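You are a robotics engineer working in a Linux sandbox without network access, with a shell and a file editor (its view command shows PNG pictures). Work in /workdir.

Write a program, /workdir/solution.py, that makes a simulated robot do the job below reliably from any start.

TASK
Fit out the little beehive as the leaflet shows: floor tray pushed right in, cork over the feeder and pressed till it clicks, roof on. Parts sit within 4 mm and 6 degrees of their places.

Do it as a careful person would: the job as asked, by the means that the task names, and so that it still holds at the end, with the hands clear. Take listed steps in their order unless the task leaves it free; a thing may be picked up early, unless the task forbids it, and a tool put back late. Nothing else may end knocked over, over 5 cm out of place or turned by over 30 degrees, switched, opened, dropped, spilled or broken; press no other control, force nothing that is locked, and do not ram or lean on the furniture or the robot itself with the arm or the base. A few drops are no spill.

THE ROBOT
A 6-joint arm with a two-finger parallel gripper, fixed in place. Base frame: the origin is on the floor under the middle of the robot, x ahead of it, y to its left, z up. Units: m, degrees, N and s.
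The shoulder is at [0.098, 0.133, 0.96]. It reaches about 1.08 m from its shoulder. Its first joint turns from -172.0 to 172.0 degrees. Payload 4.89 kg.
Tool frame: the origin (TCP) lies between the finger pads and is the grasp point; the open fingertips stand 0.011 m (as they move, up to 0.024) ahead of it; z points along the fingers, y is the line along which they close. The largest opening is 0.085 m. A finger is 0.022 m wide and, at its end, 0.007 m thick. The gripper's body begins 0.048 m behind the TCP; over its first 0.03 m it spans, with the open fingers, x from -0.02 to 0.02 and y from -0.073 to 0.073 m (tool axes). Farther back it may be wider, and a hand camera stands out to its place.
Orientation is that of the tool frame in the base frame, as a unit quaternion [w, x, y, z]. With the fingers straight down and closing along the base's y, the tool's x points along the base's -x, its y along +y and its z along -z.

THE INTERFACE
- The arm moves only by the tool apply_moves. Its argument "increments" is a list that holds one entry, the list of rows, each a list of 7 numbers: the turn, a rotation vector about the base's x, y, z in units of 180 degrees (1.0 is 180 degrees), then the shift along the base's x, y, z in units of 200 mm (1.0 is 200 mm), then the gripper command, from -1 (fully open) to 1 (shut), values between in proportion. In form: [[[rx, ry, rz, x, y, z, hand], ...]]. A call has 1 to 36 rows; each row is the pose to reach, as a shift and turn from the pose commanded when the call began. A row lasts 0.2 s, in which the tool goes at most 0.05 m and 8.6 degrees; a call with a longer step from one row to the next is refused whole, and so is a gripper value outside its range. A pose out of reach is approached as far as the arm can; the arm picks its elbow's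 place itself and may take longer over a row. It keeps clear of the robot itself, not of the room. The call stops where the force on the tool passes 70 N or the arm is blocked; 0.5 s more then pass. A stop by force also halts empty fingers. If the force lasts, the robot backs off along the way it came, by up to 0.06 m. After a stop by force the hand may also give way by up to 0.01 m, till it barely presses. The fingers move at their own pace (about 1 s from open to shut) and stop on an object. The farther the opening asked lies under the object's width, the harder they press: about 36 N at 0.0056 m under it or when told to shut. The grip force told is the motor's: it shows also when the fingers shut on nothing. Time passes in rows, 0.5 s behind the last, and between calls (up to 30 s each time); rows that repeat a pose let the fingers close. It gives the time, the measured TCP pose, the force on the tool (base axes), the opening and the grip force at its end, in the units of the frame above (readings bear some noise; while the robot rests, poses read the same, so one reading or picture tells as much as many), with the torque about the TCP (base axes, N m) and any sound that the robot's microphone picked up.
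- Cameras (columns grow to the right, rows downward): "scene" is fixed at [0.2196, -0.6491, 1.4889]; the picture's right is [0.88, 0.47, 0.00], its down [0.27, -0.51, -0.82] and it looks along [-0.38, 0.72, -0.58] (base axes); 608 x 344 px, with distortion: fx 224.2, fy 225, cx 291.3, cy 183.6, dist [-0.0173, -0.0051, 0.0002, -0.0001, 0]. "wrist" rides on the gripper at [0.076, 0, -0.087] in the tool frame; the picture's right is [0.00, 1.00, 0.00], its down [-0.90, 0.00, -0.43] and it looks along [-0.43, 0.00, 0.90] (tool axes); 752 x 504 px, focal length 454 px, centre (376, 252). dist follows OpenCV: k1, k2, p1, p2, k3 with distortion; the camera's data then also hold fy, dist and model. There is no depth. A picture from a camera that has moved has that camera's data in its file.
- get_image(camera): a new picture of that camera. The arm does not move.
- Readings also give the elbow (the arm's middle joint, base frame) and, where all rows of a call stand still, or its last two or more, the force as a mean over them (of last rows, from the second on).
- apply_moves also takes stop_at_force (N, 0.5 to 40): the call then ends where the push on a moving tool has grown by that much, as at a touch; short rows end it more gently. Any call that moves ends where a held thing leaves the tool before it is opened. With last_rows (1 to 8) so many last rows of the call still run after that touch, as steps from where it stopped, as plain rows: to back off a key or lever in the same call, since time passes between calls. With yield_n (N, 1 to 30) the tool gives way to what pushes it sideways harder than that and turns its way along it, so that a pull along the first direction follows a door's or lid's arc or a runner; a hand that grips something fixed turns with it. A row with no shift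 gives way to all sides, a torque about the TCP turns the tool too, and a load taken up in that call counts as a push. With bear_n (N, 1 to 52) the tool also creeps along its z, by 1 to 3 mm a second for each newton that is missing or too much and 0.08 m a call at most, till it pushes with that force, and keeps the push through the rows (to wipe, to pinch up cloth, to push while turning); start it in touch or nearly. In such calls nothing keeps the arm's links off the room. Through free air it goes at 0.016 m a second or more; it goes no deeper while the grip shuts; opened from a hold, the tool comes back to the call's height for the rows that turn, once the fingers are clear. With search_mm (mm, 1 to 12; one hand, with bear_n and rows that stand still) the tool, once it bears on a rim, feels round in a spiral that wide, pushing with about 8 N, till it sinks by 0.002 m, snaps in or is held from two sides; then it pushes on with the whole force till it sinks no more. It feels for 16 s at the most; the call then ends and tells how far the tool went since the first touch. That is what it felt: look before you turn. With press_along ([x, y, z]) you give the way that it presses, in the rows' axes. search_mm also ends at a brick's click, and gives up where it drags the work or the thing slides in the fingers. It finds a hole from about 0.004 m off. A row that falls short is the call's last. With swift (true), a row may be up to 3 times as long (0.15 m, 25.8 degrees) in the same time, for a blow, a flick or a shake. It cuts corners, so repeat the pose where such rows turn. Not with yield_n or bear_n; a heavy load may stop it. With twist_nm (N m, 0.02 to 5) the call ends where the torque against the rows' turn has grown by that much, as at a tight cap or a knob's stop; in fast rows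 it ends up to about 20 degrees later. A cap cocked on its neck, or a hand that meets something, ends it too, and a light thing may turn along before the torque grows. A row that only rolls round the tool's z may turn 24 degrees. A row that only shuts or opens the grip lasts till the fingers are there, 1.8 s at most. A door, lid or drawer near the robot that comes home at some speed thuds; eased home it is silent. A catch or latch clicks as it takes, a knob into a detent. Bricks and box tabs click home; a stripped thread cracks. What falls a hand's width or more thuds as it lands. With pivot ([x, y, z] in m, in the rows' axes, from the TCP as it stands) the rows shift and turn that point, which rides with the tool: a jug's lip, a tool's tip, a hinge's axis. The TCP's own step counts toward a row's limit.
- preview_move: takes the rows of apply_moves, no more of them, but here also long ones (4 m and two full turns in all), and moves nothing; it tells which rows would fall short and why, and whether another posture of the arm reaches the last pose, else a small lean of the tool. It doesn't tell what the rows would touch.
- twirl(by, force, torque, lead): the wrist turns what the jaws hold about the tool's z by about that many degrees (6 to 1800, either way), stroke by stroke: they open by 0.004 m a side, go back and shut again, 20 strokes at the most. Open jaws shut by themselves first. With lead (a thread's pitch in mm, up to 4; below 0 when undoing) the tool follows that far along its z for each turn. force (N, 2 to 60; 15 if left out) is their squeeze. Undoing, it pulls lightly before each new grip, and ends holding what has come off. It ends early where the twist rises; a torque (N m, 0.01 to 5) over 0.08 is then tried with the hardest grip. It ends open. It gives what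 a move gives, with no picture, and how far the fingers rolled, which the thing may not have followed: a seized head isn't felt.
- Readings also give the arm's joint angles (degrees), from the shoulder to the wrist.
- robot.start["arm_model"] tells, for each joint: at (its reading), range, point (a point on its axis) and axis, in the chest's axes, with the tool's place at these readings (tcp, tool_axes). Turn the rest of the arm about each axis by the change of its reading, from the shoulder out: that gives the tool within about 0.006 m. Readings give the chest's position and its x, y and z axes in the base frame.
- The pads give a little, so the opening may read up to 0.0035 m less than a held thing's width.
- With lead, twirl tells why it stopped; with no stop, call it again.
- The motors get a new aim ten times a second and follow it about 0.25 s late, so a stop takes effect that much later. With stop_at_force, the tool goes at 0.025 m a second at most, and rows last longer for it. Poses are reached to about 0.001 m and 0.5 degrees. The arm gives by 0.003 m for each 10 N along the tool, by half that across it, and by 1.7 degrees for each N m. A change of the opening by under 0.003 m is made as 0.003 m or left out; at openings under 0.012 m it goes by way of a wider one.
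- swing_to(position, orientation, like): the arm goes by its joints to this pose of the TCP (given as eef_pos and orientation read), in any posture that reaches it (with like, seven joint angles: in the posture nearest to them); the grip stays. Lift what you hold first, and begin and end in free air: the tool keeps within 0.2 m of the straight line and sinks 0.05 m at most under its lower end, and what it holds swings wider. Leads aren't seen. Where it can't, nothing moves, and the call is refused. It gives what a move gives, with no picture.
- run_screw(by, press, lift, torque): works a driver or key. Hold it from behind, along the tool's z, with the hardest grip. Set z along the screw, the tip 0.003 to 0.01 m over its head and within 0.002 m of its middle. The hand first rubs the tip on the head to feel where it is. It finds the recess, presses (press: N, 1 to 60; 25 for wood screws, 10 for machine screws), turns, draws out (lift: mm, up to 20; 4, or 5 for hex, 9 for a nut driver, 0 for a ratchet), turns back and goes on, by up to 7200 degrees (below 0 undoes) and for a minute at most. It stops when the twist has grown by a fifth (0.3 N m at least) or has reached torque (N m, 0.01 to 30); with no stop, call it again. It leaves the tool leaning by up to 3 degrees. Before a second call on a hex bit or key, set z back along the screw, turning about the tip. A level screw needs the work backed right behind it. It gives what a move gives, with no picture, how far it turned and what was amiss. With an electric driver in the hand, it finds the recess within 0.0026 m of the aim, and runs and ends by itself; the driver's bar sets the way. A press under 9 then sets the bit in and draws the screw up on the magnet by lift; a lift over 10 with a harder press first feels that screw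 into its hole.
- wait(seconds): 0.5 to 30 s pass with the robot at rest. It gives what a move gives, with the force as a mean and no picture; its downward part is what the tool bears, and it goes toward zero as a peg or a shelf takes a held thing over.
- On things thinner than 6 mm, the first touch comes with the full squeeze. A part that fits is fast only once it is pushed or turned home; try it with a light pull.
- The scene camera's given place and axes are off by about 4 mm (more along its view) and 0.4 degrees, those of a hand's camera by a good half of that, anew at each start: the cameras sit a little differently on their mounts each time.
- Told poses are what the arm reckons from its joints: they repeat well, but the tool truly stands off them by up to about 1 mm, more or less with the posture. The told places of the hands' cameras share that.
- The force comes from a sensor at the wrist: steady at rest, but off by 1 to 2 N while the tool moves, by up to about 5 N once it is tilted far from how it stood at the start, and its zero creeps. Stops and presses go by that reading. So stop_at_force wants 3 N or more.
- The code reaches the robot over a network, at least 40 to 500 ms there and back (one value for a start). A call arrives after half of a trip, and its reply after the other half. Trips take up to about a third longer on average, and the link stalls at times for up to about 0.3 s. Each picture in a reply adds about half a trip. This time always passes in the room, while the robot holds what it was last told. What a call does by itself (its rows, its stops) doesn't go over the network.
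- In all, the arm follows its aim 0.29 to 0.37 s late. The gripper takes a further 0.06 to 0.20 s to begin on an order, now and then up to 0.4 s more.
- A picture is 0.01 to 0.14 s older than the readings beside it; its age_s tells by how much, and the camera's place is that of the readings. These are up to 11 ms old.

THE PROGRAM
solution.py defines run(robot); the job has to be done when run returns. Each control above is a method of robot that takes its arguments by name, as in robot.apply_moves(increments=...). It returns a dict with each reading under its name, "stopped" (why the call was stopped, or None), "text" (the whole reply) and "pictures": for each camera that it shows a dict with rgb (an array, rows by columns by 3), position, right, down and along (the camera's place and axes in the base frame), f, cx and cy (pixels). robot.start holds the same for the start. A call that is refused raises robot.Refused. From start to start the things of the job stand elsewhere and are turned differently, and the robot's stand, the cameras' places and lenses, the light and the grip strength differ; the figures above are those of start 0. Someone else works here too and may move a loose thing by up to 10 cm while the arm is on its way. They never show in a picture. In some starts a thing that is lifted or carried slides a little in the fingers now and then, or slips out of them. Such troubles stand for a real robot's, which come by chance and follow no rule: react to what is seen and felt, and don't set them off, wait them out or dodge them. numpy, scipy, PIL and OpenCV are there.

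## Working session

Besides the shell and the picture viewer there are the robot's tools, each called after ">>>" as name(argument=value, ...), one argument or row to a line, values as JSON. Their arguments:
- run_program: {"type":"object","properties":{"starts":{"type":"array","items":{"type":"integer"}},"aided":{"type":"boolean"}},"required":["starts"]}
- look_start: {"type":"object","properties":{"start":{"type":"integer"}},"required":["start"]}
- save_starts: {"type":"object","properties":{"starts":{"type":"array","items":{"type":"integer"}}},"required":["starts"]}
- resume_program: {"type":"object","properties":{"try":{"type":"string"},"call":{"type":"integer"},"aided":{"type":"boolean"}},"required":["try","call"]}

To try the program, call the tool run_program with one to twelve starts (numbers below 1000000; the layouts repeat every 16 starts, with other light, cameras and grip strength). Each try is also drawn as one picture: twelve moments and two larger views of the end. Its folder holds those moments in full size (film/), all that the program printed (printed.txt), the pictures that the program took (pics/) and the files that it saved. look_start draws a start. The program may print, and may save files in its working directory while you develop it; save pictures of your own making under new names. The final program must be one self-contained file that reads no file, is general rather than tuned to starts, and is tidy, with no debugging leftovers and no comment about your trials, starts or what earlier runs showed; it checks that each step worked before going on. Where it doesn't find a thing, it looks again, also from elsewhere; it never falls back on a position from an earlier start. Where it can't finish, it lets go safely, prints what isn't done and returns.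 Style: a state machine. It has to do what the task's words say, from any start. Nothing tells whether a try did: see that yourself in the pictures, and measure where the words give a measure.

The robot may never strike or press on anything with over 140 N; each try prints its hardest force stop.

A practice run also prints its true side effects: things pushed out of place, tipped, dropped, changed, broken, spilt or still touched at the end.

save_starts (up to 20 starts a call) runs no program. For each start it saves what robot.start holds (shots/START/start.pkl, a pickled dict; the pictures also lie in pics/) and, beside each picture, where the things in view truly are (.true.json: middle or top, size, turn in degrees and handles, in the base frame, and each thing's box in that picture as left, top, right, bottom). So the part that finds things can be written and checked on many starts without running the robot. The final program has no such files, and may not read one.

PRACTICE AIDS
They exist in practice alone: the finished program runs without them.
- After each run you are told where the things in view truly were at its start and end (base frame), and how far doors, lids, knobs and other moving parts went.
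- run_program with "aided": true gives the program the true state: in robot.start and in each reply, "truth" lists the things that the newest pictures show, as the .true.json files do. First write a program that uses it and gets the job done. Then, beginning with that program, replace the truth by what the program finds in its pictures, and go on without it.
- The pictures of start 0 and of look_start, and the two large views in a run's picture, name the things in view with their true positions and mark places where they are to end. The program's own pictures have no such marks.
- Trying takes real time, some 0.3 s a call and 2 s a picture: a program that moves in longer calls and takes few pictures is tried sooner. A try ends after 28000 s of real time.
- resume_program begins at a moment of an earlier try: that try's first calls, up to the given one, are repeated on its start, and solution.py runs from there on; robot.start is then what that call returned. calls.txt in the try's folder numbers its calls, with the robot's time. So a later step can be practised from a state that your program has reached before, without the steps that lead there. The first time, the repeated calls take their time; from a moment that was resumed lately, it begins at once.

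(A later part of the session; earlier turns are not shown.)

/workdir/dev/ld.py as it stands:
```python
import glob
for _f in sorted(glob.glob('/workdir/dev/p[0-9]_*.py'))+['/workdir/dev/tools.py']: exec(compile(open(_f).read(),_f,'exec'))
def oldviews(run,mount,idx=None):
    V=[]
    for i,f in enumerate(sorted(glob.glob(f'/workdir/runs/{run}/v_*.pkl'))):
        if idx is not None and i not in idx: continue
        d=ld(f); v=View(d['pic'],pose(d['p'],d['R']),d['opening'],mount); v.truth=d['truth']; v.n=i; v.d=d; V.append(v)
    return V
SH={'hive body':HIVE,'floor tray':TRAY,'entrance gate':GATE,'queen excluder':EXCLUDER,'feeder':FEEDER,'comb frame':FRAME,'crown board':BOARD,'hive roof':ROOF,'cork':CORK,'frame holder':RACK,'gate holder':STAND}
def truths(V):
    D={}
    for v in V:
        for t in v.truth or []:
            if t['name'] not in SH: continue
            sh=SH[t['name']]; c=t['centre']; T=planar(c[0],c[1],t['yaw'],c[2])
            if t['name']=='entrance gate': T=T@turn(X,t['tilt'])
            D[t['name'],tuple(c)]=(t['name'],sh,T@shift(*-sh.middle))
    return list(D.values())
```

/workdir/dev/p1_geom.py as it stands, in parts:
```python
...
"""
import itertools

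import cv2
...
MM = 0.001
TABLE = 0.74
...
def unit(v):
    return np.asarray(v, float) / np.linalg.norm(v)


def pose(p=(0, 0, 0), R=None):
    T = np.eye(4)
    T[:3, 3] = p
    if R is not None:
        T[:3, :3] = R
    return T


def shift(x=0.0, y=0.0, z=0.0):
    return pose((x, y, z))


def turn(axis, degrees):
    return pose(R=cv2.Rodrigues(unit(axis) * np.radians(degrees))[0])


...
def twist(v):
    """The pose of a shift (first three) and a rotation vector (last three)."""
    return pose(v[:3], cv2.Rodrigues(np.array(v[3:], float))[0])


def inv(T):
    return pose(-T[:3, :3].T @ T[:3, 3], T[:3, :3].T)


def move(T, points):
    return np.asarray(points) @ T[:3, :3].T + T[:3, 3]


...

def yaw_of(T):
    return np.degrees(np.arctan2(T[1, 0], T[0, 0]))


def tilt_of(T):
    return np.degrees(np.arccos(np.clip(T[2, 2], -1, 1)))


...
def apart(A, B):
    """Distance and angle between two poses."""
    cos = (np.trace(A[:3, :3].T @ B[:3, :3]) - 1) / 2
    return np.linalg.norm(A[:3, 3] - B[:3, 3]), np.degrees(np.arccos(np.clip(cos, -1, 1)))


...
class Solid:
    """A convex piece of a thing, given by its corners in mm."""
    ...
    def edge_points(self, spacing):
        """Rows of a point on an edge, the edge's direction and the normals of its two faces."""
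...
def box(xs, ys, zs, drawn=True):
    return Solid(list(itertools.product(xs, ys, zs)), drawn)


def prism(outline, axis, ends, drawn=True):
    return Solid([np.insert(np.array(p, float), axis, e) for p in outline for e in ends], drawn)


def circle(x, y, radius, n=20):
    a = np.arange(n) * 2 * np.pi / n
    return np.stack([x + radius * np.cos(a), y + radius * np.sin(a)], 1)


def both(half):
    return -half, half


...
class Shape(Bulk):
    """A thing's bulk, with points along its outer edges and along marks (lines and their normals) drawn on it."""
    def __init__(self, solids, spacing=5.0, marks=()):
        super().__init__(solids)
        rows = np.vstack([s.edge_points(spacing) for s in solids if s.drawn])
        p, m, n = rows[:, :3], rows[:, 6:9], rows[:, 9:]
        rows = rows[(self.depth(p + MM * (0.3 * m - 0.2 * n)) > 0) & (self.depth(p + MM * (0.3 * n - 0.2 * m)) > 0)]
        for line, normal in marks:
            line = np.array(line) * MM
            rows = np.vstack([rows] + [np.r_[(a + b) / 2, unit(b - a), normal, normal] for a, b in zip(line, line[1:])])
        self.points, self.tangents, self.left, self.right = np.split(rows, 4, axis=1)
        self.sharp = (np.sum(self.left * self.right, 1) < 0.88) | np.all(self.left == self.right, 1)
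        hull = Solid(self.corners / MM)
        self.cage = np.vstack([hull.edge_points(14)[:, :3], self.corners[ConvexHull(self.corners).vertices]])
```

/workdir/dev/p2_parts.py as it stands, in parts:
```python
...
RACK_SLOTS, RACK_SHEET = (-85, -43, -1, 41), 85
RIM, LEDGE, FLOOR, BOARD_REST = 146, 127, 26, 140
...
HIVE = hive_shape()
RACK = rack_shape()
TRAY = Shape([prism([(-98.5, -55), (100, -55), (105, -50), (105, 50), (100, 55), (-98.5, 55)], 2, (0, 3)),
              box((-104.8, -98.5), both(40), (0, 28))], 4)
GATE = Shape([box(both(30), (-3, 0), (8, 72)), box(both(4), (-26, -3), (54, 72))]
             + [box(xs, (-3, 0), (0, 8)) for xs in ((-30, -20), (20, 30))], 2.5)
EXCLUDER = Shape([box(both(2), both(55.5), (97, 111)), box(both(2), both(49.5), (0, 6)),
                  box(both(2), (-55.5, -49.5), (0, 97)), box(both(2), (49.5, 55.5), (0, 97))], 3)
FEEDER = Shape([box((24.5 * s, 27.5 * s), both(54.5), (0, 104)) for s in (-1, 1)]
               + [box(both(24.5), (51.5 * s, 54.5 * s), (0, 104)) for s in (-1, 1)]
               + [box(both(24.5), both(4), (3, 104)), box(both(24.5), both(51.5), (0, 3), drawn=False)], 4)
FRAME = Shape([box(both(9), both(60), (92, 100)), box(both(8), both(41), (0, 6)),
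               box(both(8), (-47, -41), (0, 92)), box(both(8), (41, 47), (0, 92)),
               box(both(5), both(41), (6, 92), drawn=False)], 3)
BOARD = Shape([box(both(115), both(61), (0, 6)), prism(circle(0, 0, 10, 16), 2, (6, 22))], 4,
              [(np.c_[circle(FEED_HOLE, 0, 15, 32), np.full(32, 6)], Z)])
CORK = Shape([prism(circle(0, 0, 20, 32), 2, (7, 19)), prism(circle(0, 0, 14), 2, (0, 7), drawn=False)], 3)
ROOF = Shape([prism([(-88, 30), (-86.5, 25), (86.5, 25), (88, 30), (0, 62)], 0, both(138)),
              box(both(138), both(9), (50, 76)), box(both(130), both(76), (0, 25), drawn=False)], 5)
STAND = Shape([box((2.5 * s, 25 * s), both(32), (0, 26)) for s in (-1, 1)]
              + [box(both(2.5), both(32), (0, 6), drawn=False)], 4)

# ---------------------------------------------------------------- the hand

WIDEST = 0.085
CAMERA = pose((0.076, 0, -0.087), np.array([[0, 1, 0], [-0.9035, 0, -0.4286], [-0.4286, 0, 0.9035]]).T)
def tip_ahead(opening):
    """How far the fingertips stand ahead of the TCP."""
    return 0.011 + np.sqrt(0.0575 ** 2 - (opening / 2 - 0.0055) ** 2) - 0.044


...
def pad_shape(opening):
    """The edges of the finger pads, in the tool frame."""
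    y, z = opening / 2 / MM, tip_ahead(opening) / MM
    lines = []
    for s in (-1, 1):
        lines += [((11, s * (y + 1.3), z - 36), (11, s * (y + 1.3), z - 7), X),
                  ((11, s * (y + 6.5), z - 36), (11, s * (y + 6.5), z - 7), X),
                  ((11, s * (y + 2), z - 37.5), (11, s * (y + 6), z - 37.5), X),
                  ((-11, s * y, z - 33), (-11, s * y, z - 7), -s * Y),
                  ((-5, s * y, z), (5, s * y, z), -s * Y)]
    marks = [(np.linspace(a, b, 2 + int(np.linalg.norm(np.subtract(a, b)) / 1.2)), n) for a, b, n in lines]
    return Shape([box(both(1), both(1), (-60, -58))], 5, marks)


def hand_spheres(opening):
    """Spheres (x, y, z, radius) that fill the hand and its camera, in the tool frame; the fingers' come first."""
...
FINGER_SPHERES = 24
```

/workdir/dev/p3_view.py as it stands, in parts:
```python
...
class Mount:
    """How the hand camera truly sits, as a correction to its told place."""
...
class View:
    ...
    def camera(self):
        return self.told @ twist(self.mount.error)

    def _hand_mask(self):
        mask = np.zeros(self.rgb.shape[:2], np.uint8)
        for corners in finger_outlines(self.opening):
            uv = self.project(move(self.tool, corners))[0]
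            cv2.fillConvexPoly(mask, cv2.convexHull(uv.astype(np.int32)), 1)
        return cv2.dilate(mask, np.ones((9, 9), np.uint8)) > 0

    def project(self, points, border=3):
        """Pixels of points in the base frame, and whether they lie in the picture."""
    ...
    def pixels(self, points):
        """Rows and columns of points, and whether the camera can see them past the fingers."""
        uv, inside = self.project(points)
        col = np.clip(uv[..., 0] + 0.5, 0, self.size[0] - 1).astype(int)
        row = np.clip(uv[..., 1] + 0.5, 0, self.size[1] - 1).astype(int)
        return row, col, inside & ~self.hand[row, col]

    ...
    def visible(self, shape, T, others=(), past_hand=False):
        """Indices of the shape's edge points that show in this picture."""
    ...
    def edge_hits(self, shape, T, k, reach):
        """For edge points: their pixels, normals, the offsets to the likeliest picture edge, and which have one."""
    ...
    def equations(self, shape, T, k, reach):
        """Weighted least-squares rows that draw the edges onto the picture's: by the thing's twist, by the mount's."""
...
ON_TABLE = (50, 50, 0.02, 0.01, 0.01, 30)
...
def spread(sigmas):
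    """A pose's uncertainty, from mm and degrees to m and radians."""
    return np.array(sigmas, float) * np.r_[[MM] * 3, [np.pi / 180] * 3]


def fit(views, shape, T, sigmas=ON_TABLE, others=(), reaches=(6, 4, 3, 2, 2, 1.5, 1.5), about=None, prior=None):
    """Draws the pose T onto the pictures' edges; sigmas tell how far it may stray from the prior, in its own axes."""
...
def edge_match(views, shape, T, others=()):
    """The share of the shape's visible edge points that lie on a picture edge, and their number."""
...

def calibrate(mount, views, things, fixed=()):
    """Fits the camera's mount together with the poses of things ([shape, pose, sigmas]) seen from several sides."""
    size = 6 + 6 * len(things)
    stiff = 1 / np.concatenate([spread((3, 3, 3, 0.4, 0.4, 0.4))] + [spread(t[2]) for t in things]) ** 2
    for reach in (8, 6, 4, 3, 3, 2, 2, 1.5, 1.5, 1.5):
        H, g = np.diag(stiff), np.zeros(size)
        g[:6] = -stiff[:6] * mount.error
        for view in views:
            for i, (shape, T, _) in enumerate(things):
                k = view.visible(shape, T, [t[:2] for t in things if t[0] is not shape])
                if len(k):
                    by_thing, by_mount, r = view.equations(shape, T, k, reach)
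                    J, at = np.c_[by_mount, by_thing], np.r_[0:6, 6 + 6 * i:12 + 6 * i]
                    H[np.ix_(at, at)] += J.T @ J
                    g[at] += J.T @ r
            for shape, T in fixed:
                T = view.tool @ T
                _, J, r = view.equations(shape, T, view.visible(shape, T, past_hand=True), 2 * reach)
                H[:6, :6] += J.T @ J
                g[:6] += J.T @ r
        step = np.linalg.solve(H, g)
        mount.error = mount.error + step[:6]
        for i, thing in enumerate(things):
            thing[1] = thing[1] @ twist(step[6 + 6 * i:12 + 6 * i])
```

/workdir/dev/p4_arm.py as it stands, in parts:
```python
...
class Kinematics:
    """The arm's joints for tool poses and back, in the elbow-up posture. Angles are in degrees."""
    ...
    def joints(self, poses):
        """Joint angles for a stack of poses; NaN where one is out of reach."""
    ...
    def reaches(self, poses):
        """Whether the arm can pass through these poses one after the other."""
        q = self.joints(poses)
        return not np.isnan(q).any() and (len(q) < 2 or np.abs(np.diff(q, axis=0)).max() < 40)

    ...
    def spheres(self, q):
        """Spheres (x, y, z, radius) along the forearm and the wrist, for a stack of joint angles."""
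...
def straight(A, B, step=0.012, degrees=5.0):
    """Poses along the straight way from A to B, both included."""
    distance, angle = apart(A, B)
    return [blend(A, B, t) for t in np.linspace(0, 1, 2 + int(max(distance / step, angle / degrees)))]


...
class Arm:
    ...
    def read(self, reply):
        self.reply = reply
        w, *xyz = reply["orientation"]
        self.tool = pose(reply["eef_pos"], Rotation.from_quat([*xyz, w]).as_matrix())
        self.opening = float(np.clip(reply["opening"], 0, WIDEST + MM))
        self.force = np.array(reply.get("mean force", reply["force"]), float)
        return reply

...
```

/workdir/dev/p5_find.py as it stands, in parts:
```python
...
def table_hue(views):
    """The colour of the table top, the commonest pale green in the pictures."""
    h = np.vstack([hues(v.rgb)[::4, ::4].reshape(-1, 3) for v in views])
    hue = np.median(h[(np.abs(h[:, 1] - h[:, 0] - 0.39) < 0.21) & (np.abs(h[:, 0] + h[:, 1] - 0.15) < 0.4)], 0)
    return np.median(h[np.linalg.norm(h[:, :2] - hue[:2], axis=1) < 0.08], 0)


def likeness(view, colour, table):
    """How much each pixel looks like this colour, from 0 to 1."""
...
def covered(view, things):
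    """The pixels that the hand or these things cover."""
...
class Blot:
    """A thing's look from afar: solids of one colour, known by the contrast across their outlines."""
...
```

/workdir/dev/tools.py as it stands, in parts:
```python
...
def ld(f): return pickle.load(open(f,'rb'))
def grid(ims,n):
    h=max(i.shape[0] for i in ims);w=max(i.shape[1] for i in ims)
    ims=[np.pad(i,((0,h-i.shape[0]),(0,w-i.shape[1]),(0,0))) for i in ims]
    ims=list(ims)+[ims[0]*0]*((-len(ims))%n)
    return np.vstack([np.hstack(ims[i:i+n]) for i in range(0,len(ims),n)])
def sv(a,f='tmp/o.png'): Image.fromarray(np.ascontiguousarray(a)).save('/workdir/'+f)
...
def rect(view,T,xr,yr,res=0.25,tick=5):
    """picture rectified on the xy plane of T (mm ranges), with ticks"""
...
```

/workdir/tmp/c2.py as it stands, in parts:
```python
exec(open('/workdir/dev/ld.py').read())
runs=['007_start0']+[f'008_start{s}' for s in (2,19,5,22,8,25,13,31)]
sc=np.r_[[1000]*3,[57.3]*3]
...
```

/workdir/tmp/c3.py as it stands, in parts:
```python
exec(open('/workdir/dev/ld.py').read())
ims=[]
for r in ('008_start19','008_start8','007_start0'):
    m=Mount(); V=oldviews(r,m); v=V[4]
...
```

View /workdir/tmp/o.png

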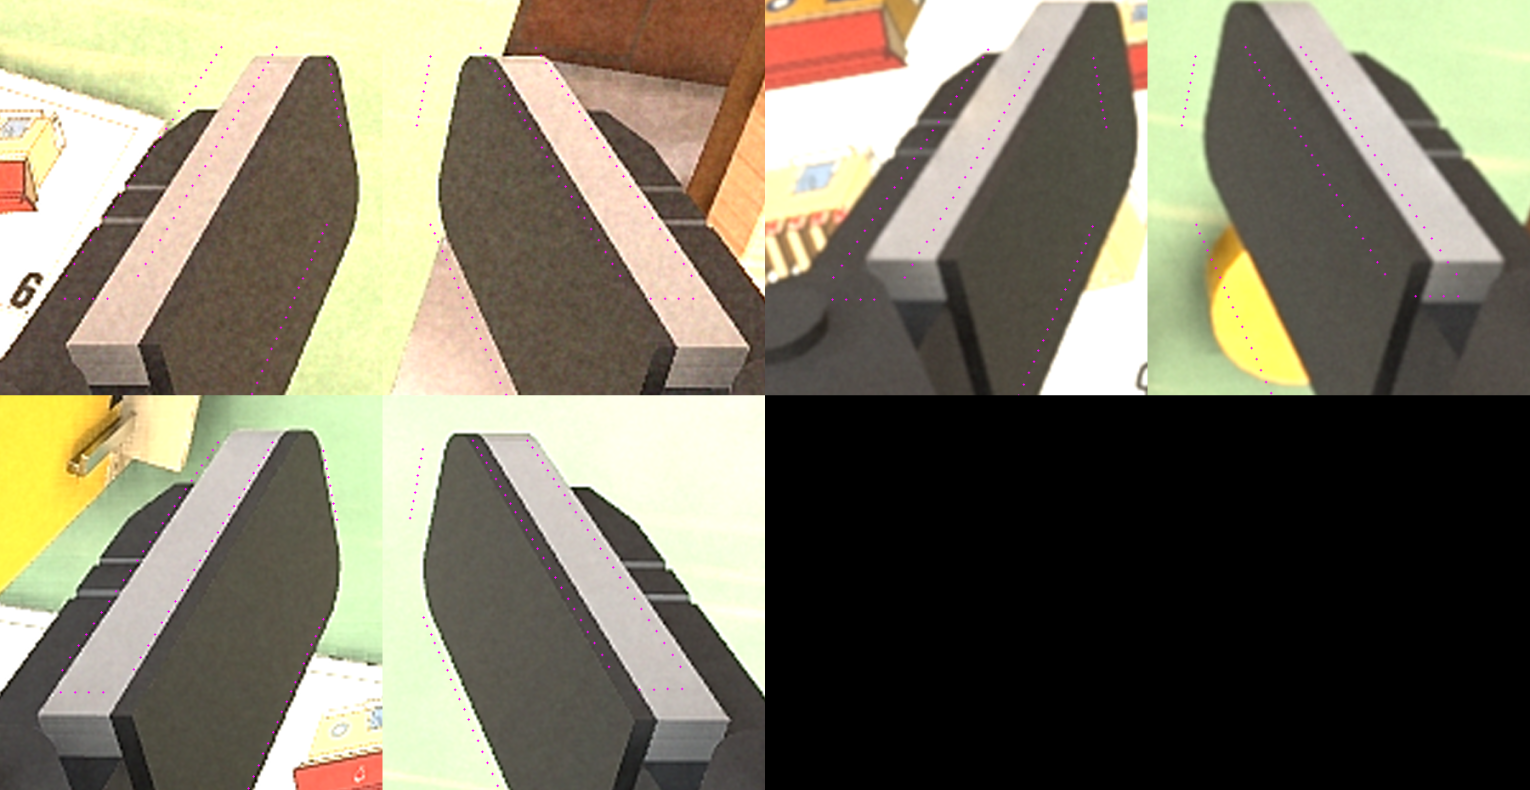

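```bash
cd /workdir; cat >> dev/p3_view.py <<'EOF'


def line_up(mount, views, pads):
    """A first guess of the mount: the shift that puts the finger pads' edges on the strongest edges in the pictures."""
    view = views[0]
    mean = cv2.GaussianBlur(np.mean([v.smooth.mean(-1) for v in views], 0), (0, 0), 1.5)
    slopes = np.stack(np.gradient(mean)[::-1], -1)
    k = view.visible(pads, view.tool, past_hand=True)
    normals, points = view.edge_hits(pads, view.tool, k, 1)[1], move(view.tool, pads.points[k])
    shifts = np.array(list(itertools.product(np.arange(-6, 6.1, 0.5) * MM, repeat=3)))
    uv = view.project(points - (shifts @ view.camera[:3, :3].T)[:, None])[0]
    col, row = np.clip(uv + 0.5, 0, view.size - 1).astype(int).transpose(2, 0, 1)
    mount.error[:3] += shifts[np.sqrt(np.abs(np.sum(slopes[row, col] * normals, -1))).sum(1).argmax()]
EOF
cat > tmp/c4.py <<'EOF'
exec(open('/workdir/dev/ld.py').read())
sc=np.r_[[1000]*3,[57.3]*3]
c=ld('tmp/cal5.pkl'); print(type(c), [type(x) for x in c] if isinstance(c,(list,tuple)) else c)
m=Mount(); V=oldviews('005_start1',m); print([round(v.opening,3) for v in V])
P=pad_shape(V[0].opening); line_up(m,V[:8],P); print(m.error*sc)
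calibrate(m,V[:8],[],[(P,np.eye(4))]); print(m.error*sc)
e=c[0] if isinstance(c,(list,tuple)) else c
print('cal5',np.array(e)*sc if isinstance(e,np.ndarray) else e)
def lines(m):
    v=V[0]; k=v.visible(P,v.tool,past_hand=True)
    offs=np.array([np.where(f,o,np.nan) for v in V for _,_,o,f in [v.edge_hits(P,v.tool,k,5)]]); o=np.nanmedian(offs,0)
    key=[tuple(np.round(np.r_[P.tangents[i],np.sign(P.points[i,1]),P.points[i]*1000*(1-np.abs(P.tangents[i]))],1)) for i in k]
    for q in sorted(set(key)):
        w=[j for j in range(len(k)) if key[j]==q]; print([float(x) for x in q],o[w][[0,len(w)//2,-1]].round(2))
lines(m)
EOF
python3 tmp/c4.py 2>&1 | grep -v Warn
```

```text
<class 'tuple'> [<class 'numpy.ndarray'>, <class 'numpy.ndarray'>]
[0.085, 0.085, 0.085, 0.085, 0.085, 0.085, 0.085, 0.085, 0.085, 0.085, 0.085, 0.085, 0.085, 0.085, 0.085, 0.085, 0.085, 0.085, 0.085, 0.085, 0.085, 0.085, 0.085, 0.085, 0.085, 0.085, 0.085]
[ 0.5 -2.  -3.5  0.   0.   0. ]
[ 0.7238 -1.8308 -3.7506  0.0516 -0.0283  0.046 ]
cal5 [ 0.4003 -1.9922 -3.7932 -0.0387 -0.0013 -0.0839]
[0.0, -1.0, 0.0, -1.0, 11.0, -0.0, -26.6] [0.04 0.09 0.07]
[0.0, 0.0, 1.0, -1.0, -11.0, -42.6, -0.0] [0.24 0.24 0.26]
[0.0, 0.0, 1.0, -1.0, 11.0, -49.1, -0.0] [-0.01  0.03  0.02]
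[0.0, 0.0, 1.0, -1.0, 11.0, -43.9, -0.0] [-0.58 -0.48 -0.41]
[0.0, 0.0, 1.0, 1.0, -11.0, 42.6, -0.0] [0.29 0.25 0.2 ]
[0.0, 0.0, 1.0, 1.0, 11.0, 43.9, -0.0] [1.12 0.96 0.79]
[0.0, 0.0, 1.0, 1.0, 11.0, 49.1, -0.0] [0.59 0.52 0.37]
[0.0, 1.0, 0.0, 1.0, 11.0, 0.0, -26.6] [0.44 0.49 0.43]
[1.0, 0.0, 0.0, -1.0, -0.0, -42.6, 10.9] [0.16 0.26 0.2 ]
[1.0, 0.0, 0.0, 1.0, -0.0, 42.6, 10.9] [0.44 0.56 0.52]
```

```bash
cd /workdir; sed -i 's/(y + 1\.3)/(y + 1.15)/g; s/(y + 6\.5)/(y + 6.45)/g; s/z - 37\.5/z - 37.45/g' dev/p2_parts.py
cat > tmp/g2.py <<'EOF'
exec(open('/workdir/dev/ld.py').read())
m=Mount(); m.error=ld('tmp/cal5.pkl')[0]; V=oldviews('005_start1',m); I=truths(V)
T=[t for n,s,t in I if n=='entrance gate'][0]
W=sorted([v for v in V if len(v.visible(GATE,T))>80],key=lambda v:np.linalg.norm(v.camera[:3,3]-T[:3,3]))[:4]
T=fit(W,GATE,T,(5,5,5,5,5,5),reaches=(12,8,6,4,3,2,2,1.5)); print([v.n for v in W],edge_match(W,GATE,T),tilt_of(T))
F=T@pose(R=np.array([X,Z,-Y]).T)
sv(grid([rect(v,F,(-35,35),(-6,22),0.1) for v in W],2))
EOF
python3 tmp/g2.py
```

```text
[26, 24, 23, 25] (np.float64(0.63391541424038), 494) 66.59486106305665
```

View /workdir/tmp/o.png

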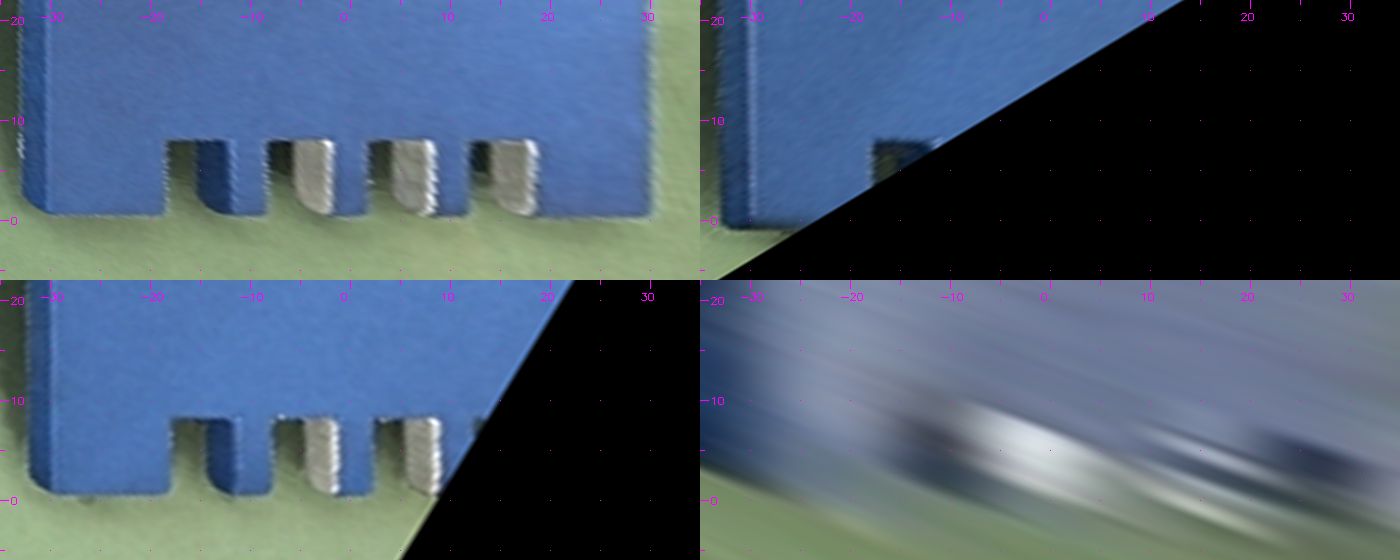

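```bash
cd /workdir; python3 - <<'EOF'
s=open('dev/p2_parts.py').read()
s=s.replace("""             + [box(xs, (-3, 0), (0, 8)) for xs in ((-30, -20), (20, 30))], 2.5)""",
"""             + [box(xs, (-3, 0), (0, 8)) for xs in ((-30, -18.2), (-11.8, -8.2), both(1.8), (8.2, 11.8), (18.2, 30))], 2.5)""")
s=s.replace('''

# ---------------------------------------------------------------- the hand''','''LOADED_RACK = Shape(RACK.solids + [Solid(s.corners / MM + (x, 0, 8), s.drawn) for x in RACK_SLOTS for s in FRAME.solids]
                    + [Solid(s.corners / MM + (RACK_SHEET, 0, 8)) for s in EXCLUDER.solids], 7)


# ---------------------------------------------------------------- the hand''')
open('dev/p2_parts.py','w').write(s)
s=open('dev/p1_geom.py').read()
s=s.replace('''        hull = Solid(self.corners / MM)
        self.cage = np.vstack([hull.edge_points(14)[:, :3], self.corners[ConvexHull(self.corners).vertices]])
''','''        self.cage = self._cage()

    def _cage(self):
        """Points that stand for the shape in tests of room: along its outer edges and over its underside."""
        xs, ys = (np.linspace(a, b, 2 + int((b - a) / 0.02)) for a, b in zip(self.low[:2], self.high[:2]))
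        under = np.array([(x, y, self.low[2]) for x in xs for y in ys])
        edges = Solid(self.corners / MM).edge_points(16)[:, :3]
        return np.vstack([p[self.depth(p) < 0.5 * MM] for p in (edges, under)] + [self.corners[ConvexHull(self.corners).vertices]])
''')
s=s.replace('''def yaw_of(T):''','''def resting(shape, T):
    """The pose T, raised or lowered until the shape stands on the level zero."""
    return shift(z=-move(T, shape.corners)[:, 2].min()) @ T


def yaw_of(T):''')
s=s.replace("import itertools\n","import copy\nimport itertools\n")
open('dev/p1_geom.py','w').write(s)
s=open('dev/p3_view.py').read()
s=s.replace('''    def _hand_mask(self):''','''    def seen_from(self, tool):
        """The same camera with the tool at another pose, to tell what would be in sight from there."""
        view = copy.copy(self)
        view.told, view.tool = tool @ inv(self.tool) @ self.told, tool
        return view

    def _hand_mask(self):''')
s=s.replace('''def calibrate(mount, views, things, fixed=()):
    """Fits the camera's mount together with the poses of things ([shape, pose, sigmas]) seen from several sides."""
    size = 6 + 6 * len(things)
    stiff = 1 / np.concatenate([spread((3, 3, 3, 0.4, 0.4, 0.4))] + [spread(t[2]) for t in things]) ** 2
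    for reach in (8, 6, 4, 3, 3, 2, 2, 1.5, 1.5, 1.5):
        H, g = np.diag(stiff), np.zeros(size)
        g[:6] = -stiff[:6] * mount.error
        for view in views:
            for i, (shape, T, _) in enumerate(things):
                k = view.visible(shape, T, [t[:2] for t in things if t[0] is not shape])
                if len(k):
                    by_thing, by_mount, r = view.equations(shape, T, k, reach)
                    J, at = np.c_[by_mount, by_thing], np.r_[0:6, 6 + 6 * i:12 + 6 * i]
                    H[np.ix_(at, at)] += J.T @ J
                    g[at] += J.T @ r
            for shape, T in fixed:
                T = view.tool @ T
                _, J, r = view.equations(shape, T, view.visible(shape, T, past_hand=True), 2 * reach)
                H[:6, :6] += J.T @ J
                g[:6] += J.T @ r
        step = np.linalg.solve(H, g)
        mount.error = mount.error + step[:6]
        for i, thing in enumerate(things):
            thing[1] = thing[1] @ twist(step[6 + 6 * i:12 + 6 * i])
''','''def calibrate(mount, views, things):
    """Fits the camera's mount to the open finger pads and to things (shape, pose) on the table; gives their poses."""
    pads, things = pad_shape(views[0].opening), list(things)
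    stiff = 1 / np.concatenate([spread((3, 3, 3, 0.25, 0.25, 0.25))] + [spread(ON_TABLE)] * len(things)) ** 2
    for reach in (4, 3, 3, 2, 2, 1.5, 1.5, 1.5):
        H, g = np.diag(stiff), np.zeros(len(stiff))
        g[:6] = -stiff[:6] * mount.error
        for view in views:
            for i, (shape, T) in enumerate(things):
                k = view.visible(shape, T, things[:i] + things[i + 1:])
                if len(k):
                    by_thing, by_mount, r = view.equations(shape, T, k, reach)
                    J, at = np.c_[by_mount, by_thing], np.r_[0:6, 6 + 6 * i:12 + 6 * i]
                    H[np.ix_(at, at)] += J.T @ J
                    g[at] += J.T @ r
            _, J, r = view.equations(pads, view.tool, view.visible(pads, view.tool, past_hand=True), reach + 1)
            H[:6, :6] += J.T @ J / len(views)
            g[:6] += J.T @ r / len(views)
        step = np.linalg.solve(H, g).reshape(-1, 6)
        mount.error = mount.error + step[0]
        things = [(shape, T @ twist(s)) for (shape, T), s in zip(things, step[1:])]
    return [T for _, T in things]
''')
s=s.replace('''def line_up(mount, views, pads):''','''def line_up(mount, views):''').replace("    view = views[0]\n","    view, pads = views[0], pad_shape(views[0].opening)\n")
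open('dev/p3_view.py','w').write(s)
EOF
cat > dev/p6_things.py <<'EOF'


# ---------------------------------------------------------------- the things and the ways to hold them

UPRIGHT, HALF_TURN = np.eye(4), turn(Z, 180)
FACE_DOWN, ON_BACK = resting(GATE, turn(X, 66.9)), resting(GATE, turn(X, -90))


class Grasp:
    """A way to hold a thing: where the closed fingertips stand (mm), the line of closing, and where the hand is."""

    def __init__(self, tip, closing, body, width, opening, cost=0.0):
        self.width, self.opening, self.cost = width * MM, opening * MM, cost
        z, y = -unit(body), unit(closing)
        self.pose = pose(np.array(tip) * MM - z * tip_ahead(self.width), np.array([np.cross(y, z), y, z]).T)


def from_above(x, y, z, closing, width, opening, leans=(0, 15, 30, 42, 52), cost=0.0):
    """Grasps down to the height z, upright or leaning, with the camera on either side."""
    side = np.cross(closing, Z)
    return [Grasp((x, y, z + 11 * np.sin(abs(a))), s * np.array(closing), Z * np.cos(a) + side * np.sin(a),
                  width, opening, cost + abs(a))
            for a in np.radians(sorted({*leans, *(-a for a in leans)})) for s in (1, -1)]


def all_round(z, width, opening, step, leans):
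    return [g for a in np.radians(np.arange(0, 180, step))
            for g in from_above(0, 0, z, (np.cos(a), np.sin(a), 0), width, opening, leans)]


def lug_grasps():
    """Grasps on the gate's lug, with the hand leaning from the gate's top toward its front."""
    return [Grasp((0, -16 + 2.5 * np.sin(a), 59), s * X, Z * np.cos(a) - Y * np.sin(a), 8, 30, abs(a - 0.7))
            for a in np.radians((22, 30, 36, 42, 48, 55)) for s in (1, -1)]


def plate_grasps():
    """Grasps across the gate's plate from its back, by its sides or by its ends."""
    grasps = []
    for a, s in itertools.product(np.radians(np.arange(-70, 71, 10)), (1, -1)):
        for along in (Z, X):
            body = Y * np.cos(a) + along * np.sin(a)
            if along is Z:
                grasps += [Grasp(np.array((0, -1.5, z)) - 8 * body, s * X, body, 60, 78, 0.01 * (56 - z)) for z in (56, 44)]
            else:
                grasps += [Grasp(np.array((x, -1.5, 36)) - 7 * body, s * Z, body, 72, 85, 0.5 + abs(x) / 50) for x in (-14, 0, 14)]
    return grasps


class Thing:
    """A thing of the job: what it looks like, how it may lie and be held, and where it is."""

    def __init__(self, name, shape, blot, grasps=(), rests=(UPRIGHT,), alike=False):
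        self.name, self.shape, self.blot, self.grasps, self.rests = name, shape, blot, grasps, rests
        self.turns = (UPRIGHT, HALF_TURN) if alike else (UPRIGHT,)
        self.pose = None
        self.seat = None

    @property
    def body(self):
        return self.shape, self.pose

    @property
    def middle(self):
        return move(self.pose, self.shape.middle)


def outline_of(*solids):
    return [Solid(np.vstack([s.corners for s in solids]) / MM)]


def kit():
    """The things of the job, in the order in which they are easiest to find."""
    gate_rests = [FACE_DOWN, ON_BACK, resting(GATE, turn(X, 90)), shift(z=6 * MM)]
    gate_rests += [resting(GATE, turn(X, 84) @ turn(Z, a)) for a in (-50, -28, 28, 50)]
    things = [
        Thing("hive", HIVE, Blot("yellow", [box(both(122), both(68), (FLOOR, RIM))], 18),
              [g for y in both(62) for g in from_above(0, y, 110, Y, 12, 40, (0, 15))]),
        Thing("roof", ROOF, Blot("red", outline_of(*ROOF.solids[:2]), 20),
              [g for x in (0, -20, 20) for g in from_above(x, 0, 61.5, Y, 18, 42, cost=abs(x) / 20)], alike=True),
        Thing("crown board", BOARD, Blot("wood", BOARD.solids[:1], 18), all_round(7.5, 20, 44, 90, (0, 15, 30))),
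        Thing("floor tray", TRAY, Blot("white", outline_of(*TRAY.solids), 18), from_above(-101.6, 0, 5.5, X, 6.3, 26, (0, 15, 30))),
        Thing("feeder", FEEDER, Blot("green", outline_of(*FEEDER.solids), 14),
              from_above(0, 0, 82, Y, 8, 32, (0, 15)), alike=True),
        Thing("rack", RACK, Blot("wood", [box((x - 9, x + 9), both(60), (100, 108)) for x in RACK_SLOTS], 10)),
        Thing("gate", GATE, Blot("blue", [box(both(30), (-3, 0), (0, 72))], 10), lug_grasps(), gate_rests),
        Thing("gate holder", STAND, Blot("cork", outline_of(*STAND.solids), 10), alike=True),
        Thing("cork", CORK, Blot("cork", [prism(circle(0, 0, 20, 12), 2, (7, 19))], 8), all_round(8.5, 40, 62, 15, (0, 15, 30, 40))),
        Thing("excluder", EXCLUDER, None, from_above(0, 0, 95, X, 4, 20, (0, 15, 30)), alike=True)]
    things += [Thing(f"frame {i + 1}", FRAME, None, from_above(0, 0, 86, X, 18, 29, (0, 15, 30)), alike=True) for i in range(4)]
    return {thing.name: thing for thing in things}
EOF
cat > dev/p7_scene.py <<'EOF'


# ---------------------------------------------------------------- the table and what stands on it

class TableMap:
    """The table's outline and the heights of whatever stands on it besides the things of the job."""

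    CELL, CORNER, SIZE = 0.01, np.array([-0.3, -0.8]), (180, 220)
    LEVELS = (0.03, 0.06, 0.1, 0.16, 0.3)

    def __init__(self, views, hue, bodies):
        cells = np.stack(np.meshgrid(*map(np.arange, self.SIZE), indexing="ij"), -1) * self.CELL + self.CORNER
        clear = np.zeros((1 + len(self.LEVELS), *self.SIZE), bool)
        other, shown = np.zeros((2, *self.SIZE), bool)
        for view in views:
            green = cv2.medianBlur(np.uint8(likeness(view, "table", hue) > 0.4), 5) > 0
            hidden = covered(view, bodies)
            for i, level in enumerate((0,) + self.LEVELS):
                row, col, seen = view.pixels(np.insert(cells, 2, TABLE + level, axis=2))
                clear[i] |= seen & green[row, col]
                if i == 0:
                    other |= seen & ~hidden[row, col]
                    shown |= seen
        bare = cv2.morphologyEx(np.uint8(clear[0]), cv2.MORPH_OPEN, np.ones((5, 5), np.uint8))
        top, taken = np.zeros((2, *self.SIZE), np.uint8)
        cv2.fillConvexPoly(top, cv2.convexHull(cv2.findNonZero(bare)), 1)
        for shape, T in bodies:
            cv2.fillConvexPoly(taken, cv2.convexHull(np.int32(self.cell(move(T, shape.corners)))[::-1].T.copy()), 1)
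        self.inside = cv2.distanceTransform(top, cv2.DIST_L2, 5) * self.CELL
        strange = (self.inside > 0.025) & ~clear[0] & (other | ~shown) & ~cv2.dilate(taken, np.ones((3, 3), np.uint8)).astype(bool)
        strange = cv2.morphologyEx(np.uint8(strange), cv2.MORPH_OPEN, np.ones((3, 3), np.uint8)) > 0
        self.away = [cv2.distanceTransform(np.uint8(~strange | c), cv2.DIST_L2, 5) * self.CELL - self.CELL
                     for c in np.logical_or.accumulate(clear[:-1])]

    def cell(self, points):
        index = np.clip(np.round((points[..., :2] - self.CORNER) / self.CELL), 0, np.array(self.SIZE) - 1).astype(int)
        return index[..., 0], index[..., 1]

    def depth(self, points):
        """How far the points are from the unknown things."""
        at = self.cell(points)
        return np.min([np.maximum(away[at], points[..., 2] - TABLE - level) for away, level in zip(self.away, self.LEVELS)], 0)

    def margin(self, points):
        """How far the points lie within the table's edge."""
        return self.inside[self.cell(points)]


class Scene:
    """Where the things are, and how much room they leave."""

    def __init__(self, kinematics):
        self.kinematics, self.things = kinematics, kit()
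        self.hue = self.table = None

    def bodies(self, *but):
        return [thing.body for thing in self.things.values() if thing.pose is not None and thing not in but]

    def cells(self, step, near=None, within=0.0):
        """Places on the table, all over it or near a point."""
        cells = np.array(list(itertools.product(np.arange(-0.2, 1.4, step), np.arange(-0.7, 1.3, step))))
        reach = np.linalg.norm(cells - self.kinematics.shoulder[:2], axis=1)
        keep = (reach > 0.25) & (reach < 1.25)
        return cells[keep if near is None else keep & (np.linalg.norm(cells - near[:2], axis=1) < within)]

    def seek(self, thing, views, near=None, within=0.2, shape=None):
        """The thing's pose as these pictures show it, or None."""
        shape, others = shape or thing.shape, self.bodies(thing)
        screens = [t.body for t in self.things.values() if t is not thing and t.pose is not None and t.shape.radius > 0.06]
        shades = [(v, np.where(covered(v, screens), np.nan, likeness(v, thing.blot.colour, self.hue))) for v in views]
        cells = self.cells(1.2 * thing.blot.blur, near, within)
        guesses = [g for rest in thing.rests for g in thing.blot.guesses(shades, rest, cells)]
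        guesses = sorted(guesses, key=lambda g: -g[0])[:12]
        sigmas = (30, 30, 30, 15, 15, 15) if len(thing.rests) > 1 else (50, 50, 1, 0.5, 0.5, 30)
        best, found = 1.0, None
        for contrast, T in guesses:
            if contrast > 0.55 * guesses[0][0]:
                T = fit(views, shape, T, sigmas, others, (8, 6, 4, 3, 3, 2, 2, 1.5))
                merit = 1.5 * edge_match(views, shape, T, others)[0] + thing.blot.contrast(shades, T[None], 4 * MM)[0]
                if merit > best and not any(s.depth(move(inv(at) @ T, shape.middle[None]))[0] < 0 for s, at in others):
                    best, found = merit, T
        return found

    def gaps(self, points, bodies):
        """How far the points are from these bodies, the unknown things and the table."""
        flat = points.reshape(-1, 3)
        gap = np.minimum(flat[:, 2] - TABLE, self.table.depth(flat))
        for shape, T in bodies:
            local = move(inv(T), flat)
            near = np.flatnonzero(((local > shape.low - 0.09) & (local < shape.high + 0.09)).all(1))
            if len(near):
                gap[near] = np.minimum(gap[near], shape.depth(local[near]))
        return gap.reshape(points.shape[:-1])

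    def room(self, poses, opening, bodies, load=None):
        """The least room along these tool poses for the fingers, the rest of the arm, and a load (shape, pose in hand)."""
        poses = np.asarray(poses).reshape(-1, 4, 4)
        if not self.kinematics.reaches(poses):
            return np.full(3, -1.0)
        hand, arm = hand_spheres(opening), self.kinematics.spheres(self.kinematics.joints(poses))
        carried = np.zeros((0, 3)) if load is None else move(load[1], load[0].cage)
        points = np.vstack([hand[:, :3], carried]) @ poses[:, :3, :3].transpose(0, 2, 1) + poses[:, None, :3, 3]
        gap = self.gaps(np.concatenate([arm[..., :3], points], 1), bodies).min(0)
        gap -= np.r_[arm[0, :, 3], hand[:, 3], np.zeros(len(carried))]
        links, fingers, palm, rest = np.split(gap, np.cumsum([arm.shape[1], FINGER_SPHERES, len(hand) - FINGER_SPHERES]))
        return np.array([fingers.min(), min(palm.min(), links.min() - 0.008), rest.min(initial=1.0)])

    def raised(self, T, level):
        """The pose raised to a level, and drawn toward the robot as far as it takes to be within reach."""
        inward = unit((self.kinematics.shoulder - T[:3, 3]) * (1, 1, 0))
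        poses = np.array([shift(*(inward * pull + Z * max(level - T[2, 3], 0))) @ T for pull in np.arange(0, 0.3, 0.02)])
        return poses[np.argmax(~np.isnan(self.kinematics.joints(poses)[:, 0]))]

    def route(self, start, end, opening, bodies, load=None, margin=0.018):
        """Tool poses from start to end, up, over and down, as low as will do; None if there is no such way."""
        ends = self.room([start], opening, bodies, load), self.room([end], opening, bodies, load)
        low, high = sorted((start[2, 3], end[2, 3]))
        for level in [low] + list(np.arange(high, TABLE + 0.52, 0.025)):
            a, b = self.raised(start, level), self.raised(end, level)
            q = self.kinematics.joints([a, b])
            if np.isnan(q).any():
                continue
            count = 3 + int(max(np.abs(q[1] - q[0]) * (1.1, 1, 0.7, 0.4, 0.4, 0.25)))
            over = self.kinematics.links(np.linspace(q[0], q[1], count))[-1]
            if self.room(over, opening, bodies, load).min() < margin:
                continue
            up, down = straight(start, a), straight(b, end)
            if all((self.room(way, opening, bodies, load) > np.minimum(there, 0.008) - 1.5 * MM).all()
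                   for way, there in zip((up, down), ends)):
                return up + list(over) + down
        return None
EOF
cat > tmp/f2.py <<'EOF'
exec(open('/workdir/dev/ld.py').read())
import time
runs=['007_start0']+[f'008_start{s}' for s in (2,19,5,22,8,25,13,31)]
NM={'hive':'hive body','roof':'hive roof','rack':'frame holder','gate':'entrance gate'}
K=Kinematics(ld('shots/0/start.pkl')); sc=np.r_[[1000]*3,[57.3]*3]
for r in runs[int(sys.argv[1]):int(sys.argv[2])]:
    t0=time.time()
    m=Mount(); V=oldviews(r,m); I=truths(V); S=Scene(K); S.hue=table_hue(V); line_up(m,V); calibrate(m,V,[])
    o=[]
    for n,t in S.things.items():
        if t.blot is None: continue
        if n=='rack':
            big=[x for x in S.things.values() if x.pose is not None]
            for x,T in zip(big,calibrate(m,V,[x.body for x in big])): x.pose=T
        t.pose=S.seek(t,V,shape=LOADED_RACK if n=='rack' else None)
        if n=='rack':
            for i,x in enumerate(RACK_SLOTS): S.things[f'frame {i+1}'].pose=t.pose@shift(x*MM,0,8*MM)
            S.things['excluder'].pose=t.pose@shift(RACK_SHEET*MM,0,8*MM)
    for n,t in S.things.items():
        tr=[T for q,_,T in I if q==NM.get(n,n)]
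        if t.blot is None: continue
        if t.pose is None: o.append(n+' LOST')
        elif tr: o.append('%s %.1f/%.0f'%(n[:6],np.linalg.norm(t.middle-move(tr[0],t.shape.middle))*1000,min(apart(t.pose@u,tr[0])[1] for u in t.turns) if n!='cork' else 0))
    g=S.things['gate']
    print(r[4:],(m.error*sc).round(2),*o,'%.0fs'%(time.time()-t0),'| gate', None if g.pose is None else (g.pose[2,:3].round(2),round(edge_match(V,GATE,g.pose,S.bodies(g))[0],2)))
    M=TableMap(V,S.hue,S.bodies()); im=np.zeros(M.SIZE+(3,),np.uint8); im[M.inside>0]=(90,140,90)
    for i,a in enumerate(M.away): im[a<0]=(80+40*i,60,60)
    im=cv2.resize(im,None,fx=3,fy=3,interpolation=cv2.INTER_NEAREST)
    for sh,T in S.bodies(): cv2.polylines(im,[cv2.convexHull(np.int32(((move(T,sh.corners)[:,:2]-M.CORNER)/M.CELL+.5)[:,::-1]*3))],True,(255,255,255),1)
    sv(im[::-1,::-1][:480,30:570],f'tmp/map_{r[4:]}.png')
EOF
(python3 tmp/f2.py 0 4 > tmp/r1.txt 2>&1 & python3 tmp/f2.py 4 9 > tmp/r2.txt 2>&1; wait); cat tmp/r1.txt tmp/r2.txt
python3 -c "
exec(open('/workdir/dev/tools.py').read().replace('np.set_print','#'))
import numpy as np,cv2
sv(grid([cv2.resize(np.array(Image.open(f)),None,fx=.7,fy=.7,interpolation=cv2.INTER_AREA) for f in sorted(glob.glob('tmp/map_*.png'))],3))"
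```

```text
start0 [-0.52 -0.49  2.46  0.04 -0.05 -0.22] hive 1.4/0 roof 1.9/0 crown  1.5/1 floor  2.2/1 feeder 2.2/1 rack 1.5/0 gate 2.0/1 gate h 1.2/0 cork 2.1/0 27s | gate (array([0.  , 0.93, 0.38]), np.float64(0.88))
start2 [-0.41 -0.86 -0.88 -0.06  0.03 -0.12] hive 0.4/0 roof 1.0/0 crown  0.4/0 floor  0.8/1 feeder 1.1/1 rack 1.3/0 gate 1.3/2 gate h 1.2/0 cork 2.0/0 29s | gate (array([0.  , 0.91, 0.41]), np.float64(0.78))
start19 [-1.82 -2.25  1.76  0.24 -0.16  0.03] hive 2.1/1 roof 1.8/0 crown  1.7/0 floor  2.5/1 feeder 2.4/1 rack 2.5/0 gate 3.3/0 gate h 1.2/0 cork 1.9/0 28s | gate (array([-0.  ,  0.92,  0.39]), np.float64(0.84))
start5 [ 1.1   0.32  0.77 -0.2  -0.16 -0.33] hive 1.3/0 roof 1.1/1 crown  0.6/1 floor  0.7/1 feeder 2.0/0 rack 1.4/0 gate 2.4/42 cork 2.4/0 25s | gate (array([ 0.66,  0.75, -0.01]), np.float64(0.79))
start22 [-0.25 -0.85  3.6  -0.11 -0.12  0.01] hive 1.5/0 roof 2.5/0 crown  1.3/0 floor  1.4/0 feeder 2.2/1 rack 1.5/0 gate 2.3/28 gate h 1.9/0 cork 2.0/0 27s | gate (array([-0.48,  0.87,  0.14]), np.float64(0.78))
start8 [-2.86  2.47 -0.31  0.22 -0.1  -0.09] hive 2.2/1 roof 1.4/0 crown  2.2/1 floor  3.6/1 feeder 2.8/1 rack 1.2/0 gate 1.4/31 gate h 1.7/0 cork 2.8/0 30s | gate (array([-0.52,  0.85,  0.12]), np.float64(0.67))
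start25 [ 1.17  0.98 -1.39 -0.11 -0.03  0.16] hive 0.7/0 roof 2.0/0 crown  1.0/0 floor  0.7/0 feeder 1.4/1 rack 1.4/0 gate 3.3/0 gate h 1.6/0 cork 1.9/0 29s | gate (array([-0.  ,  0.92,  0.39]), np.float64(0.77))
start13 [-0.42 -0.02  1.65  0.15 -0.05  0.11] hive 2.3/0 roof 2.2/0 crown  1.1/1 floor  1.8/1 feeder 0.7/1 rack 2.2/0 gate 3.0/1 gate h 1.8/0 cork 2.6/0 27s | gate (array([0.  , 0.92, 0.4 ]), np.float64(0.8))
start31 [ 0.72 -1.21 -0.54  0.11 -0.11  0.12] hive 1.3/0 roof 1.2/0 crown  1.2/1 floor  1.6/0 feeder 2.1/0 rack 0.4/0 gate 0.7/1 gate h 0.6/0 cork 1.1/0 13s | gate (array([-0.02,  0.92,  0.39]), np.float64(0.87))
```

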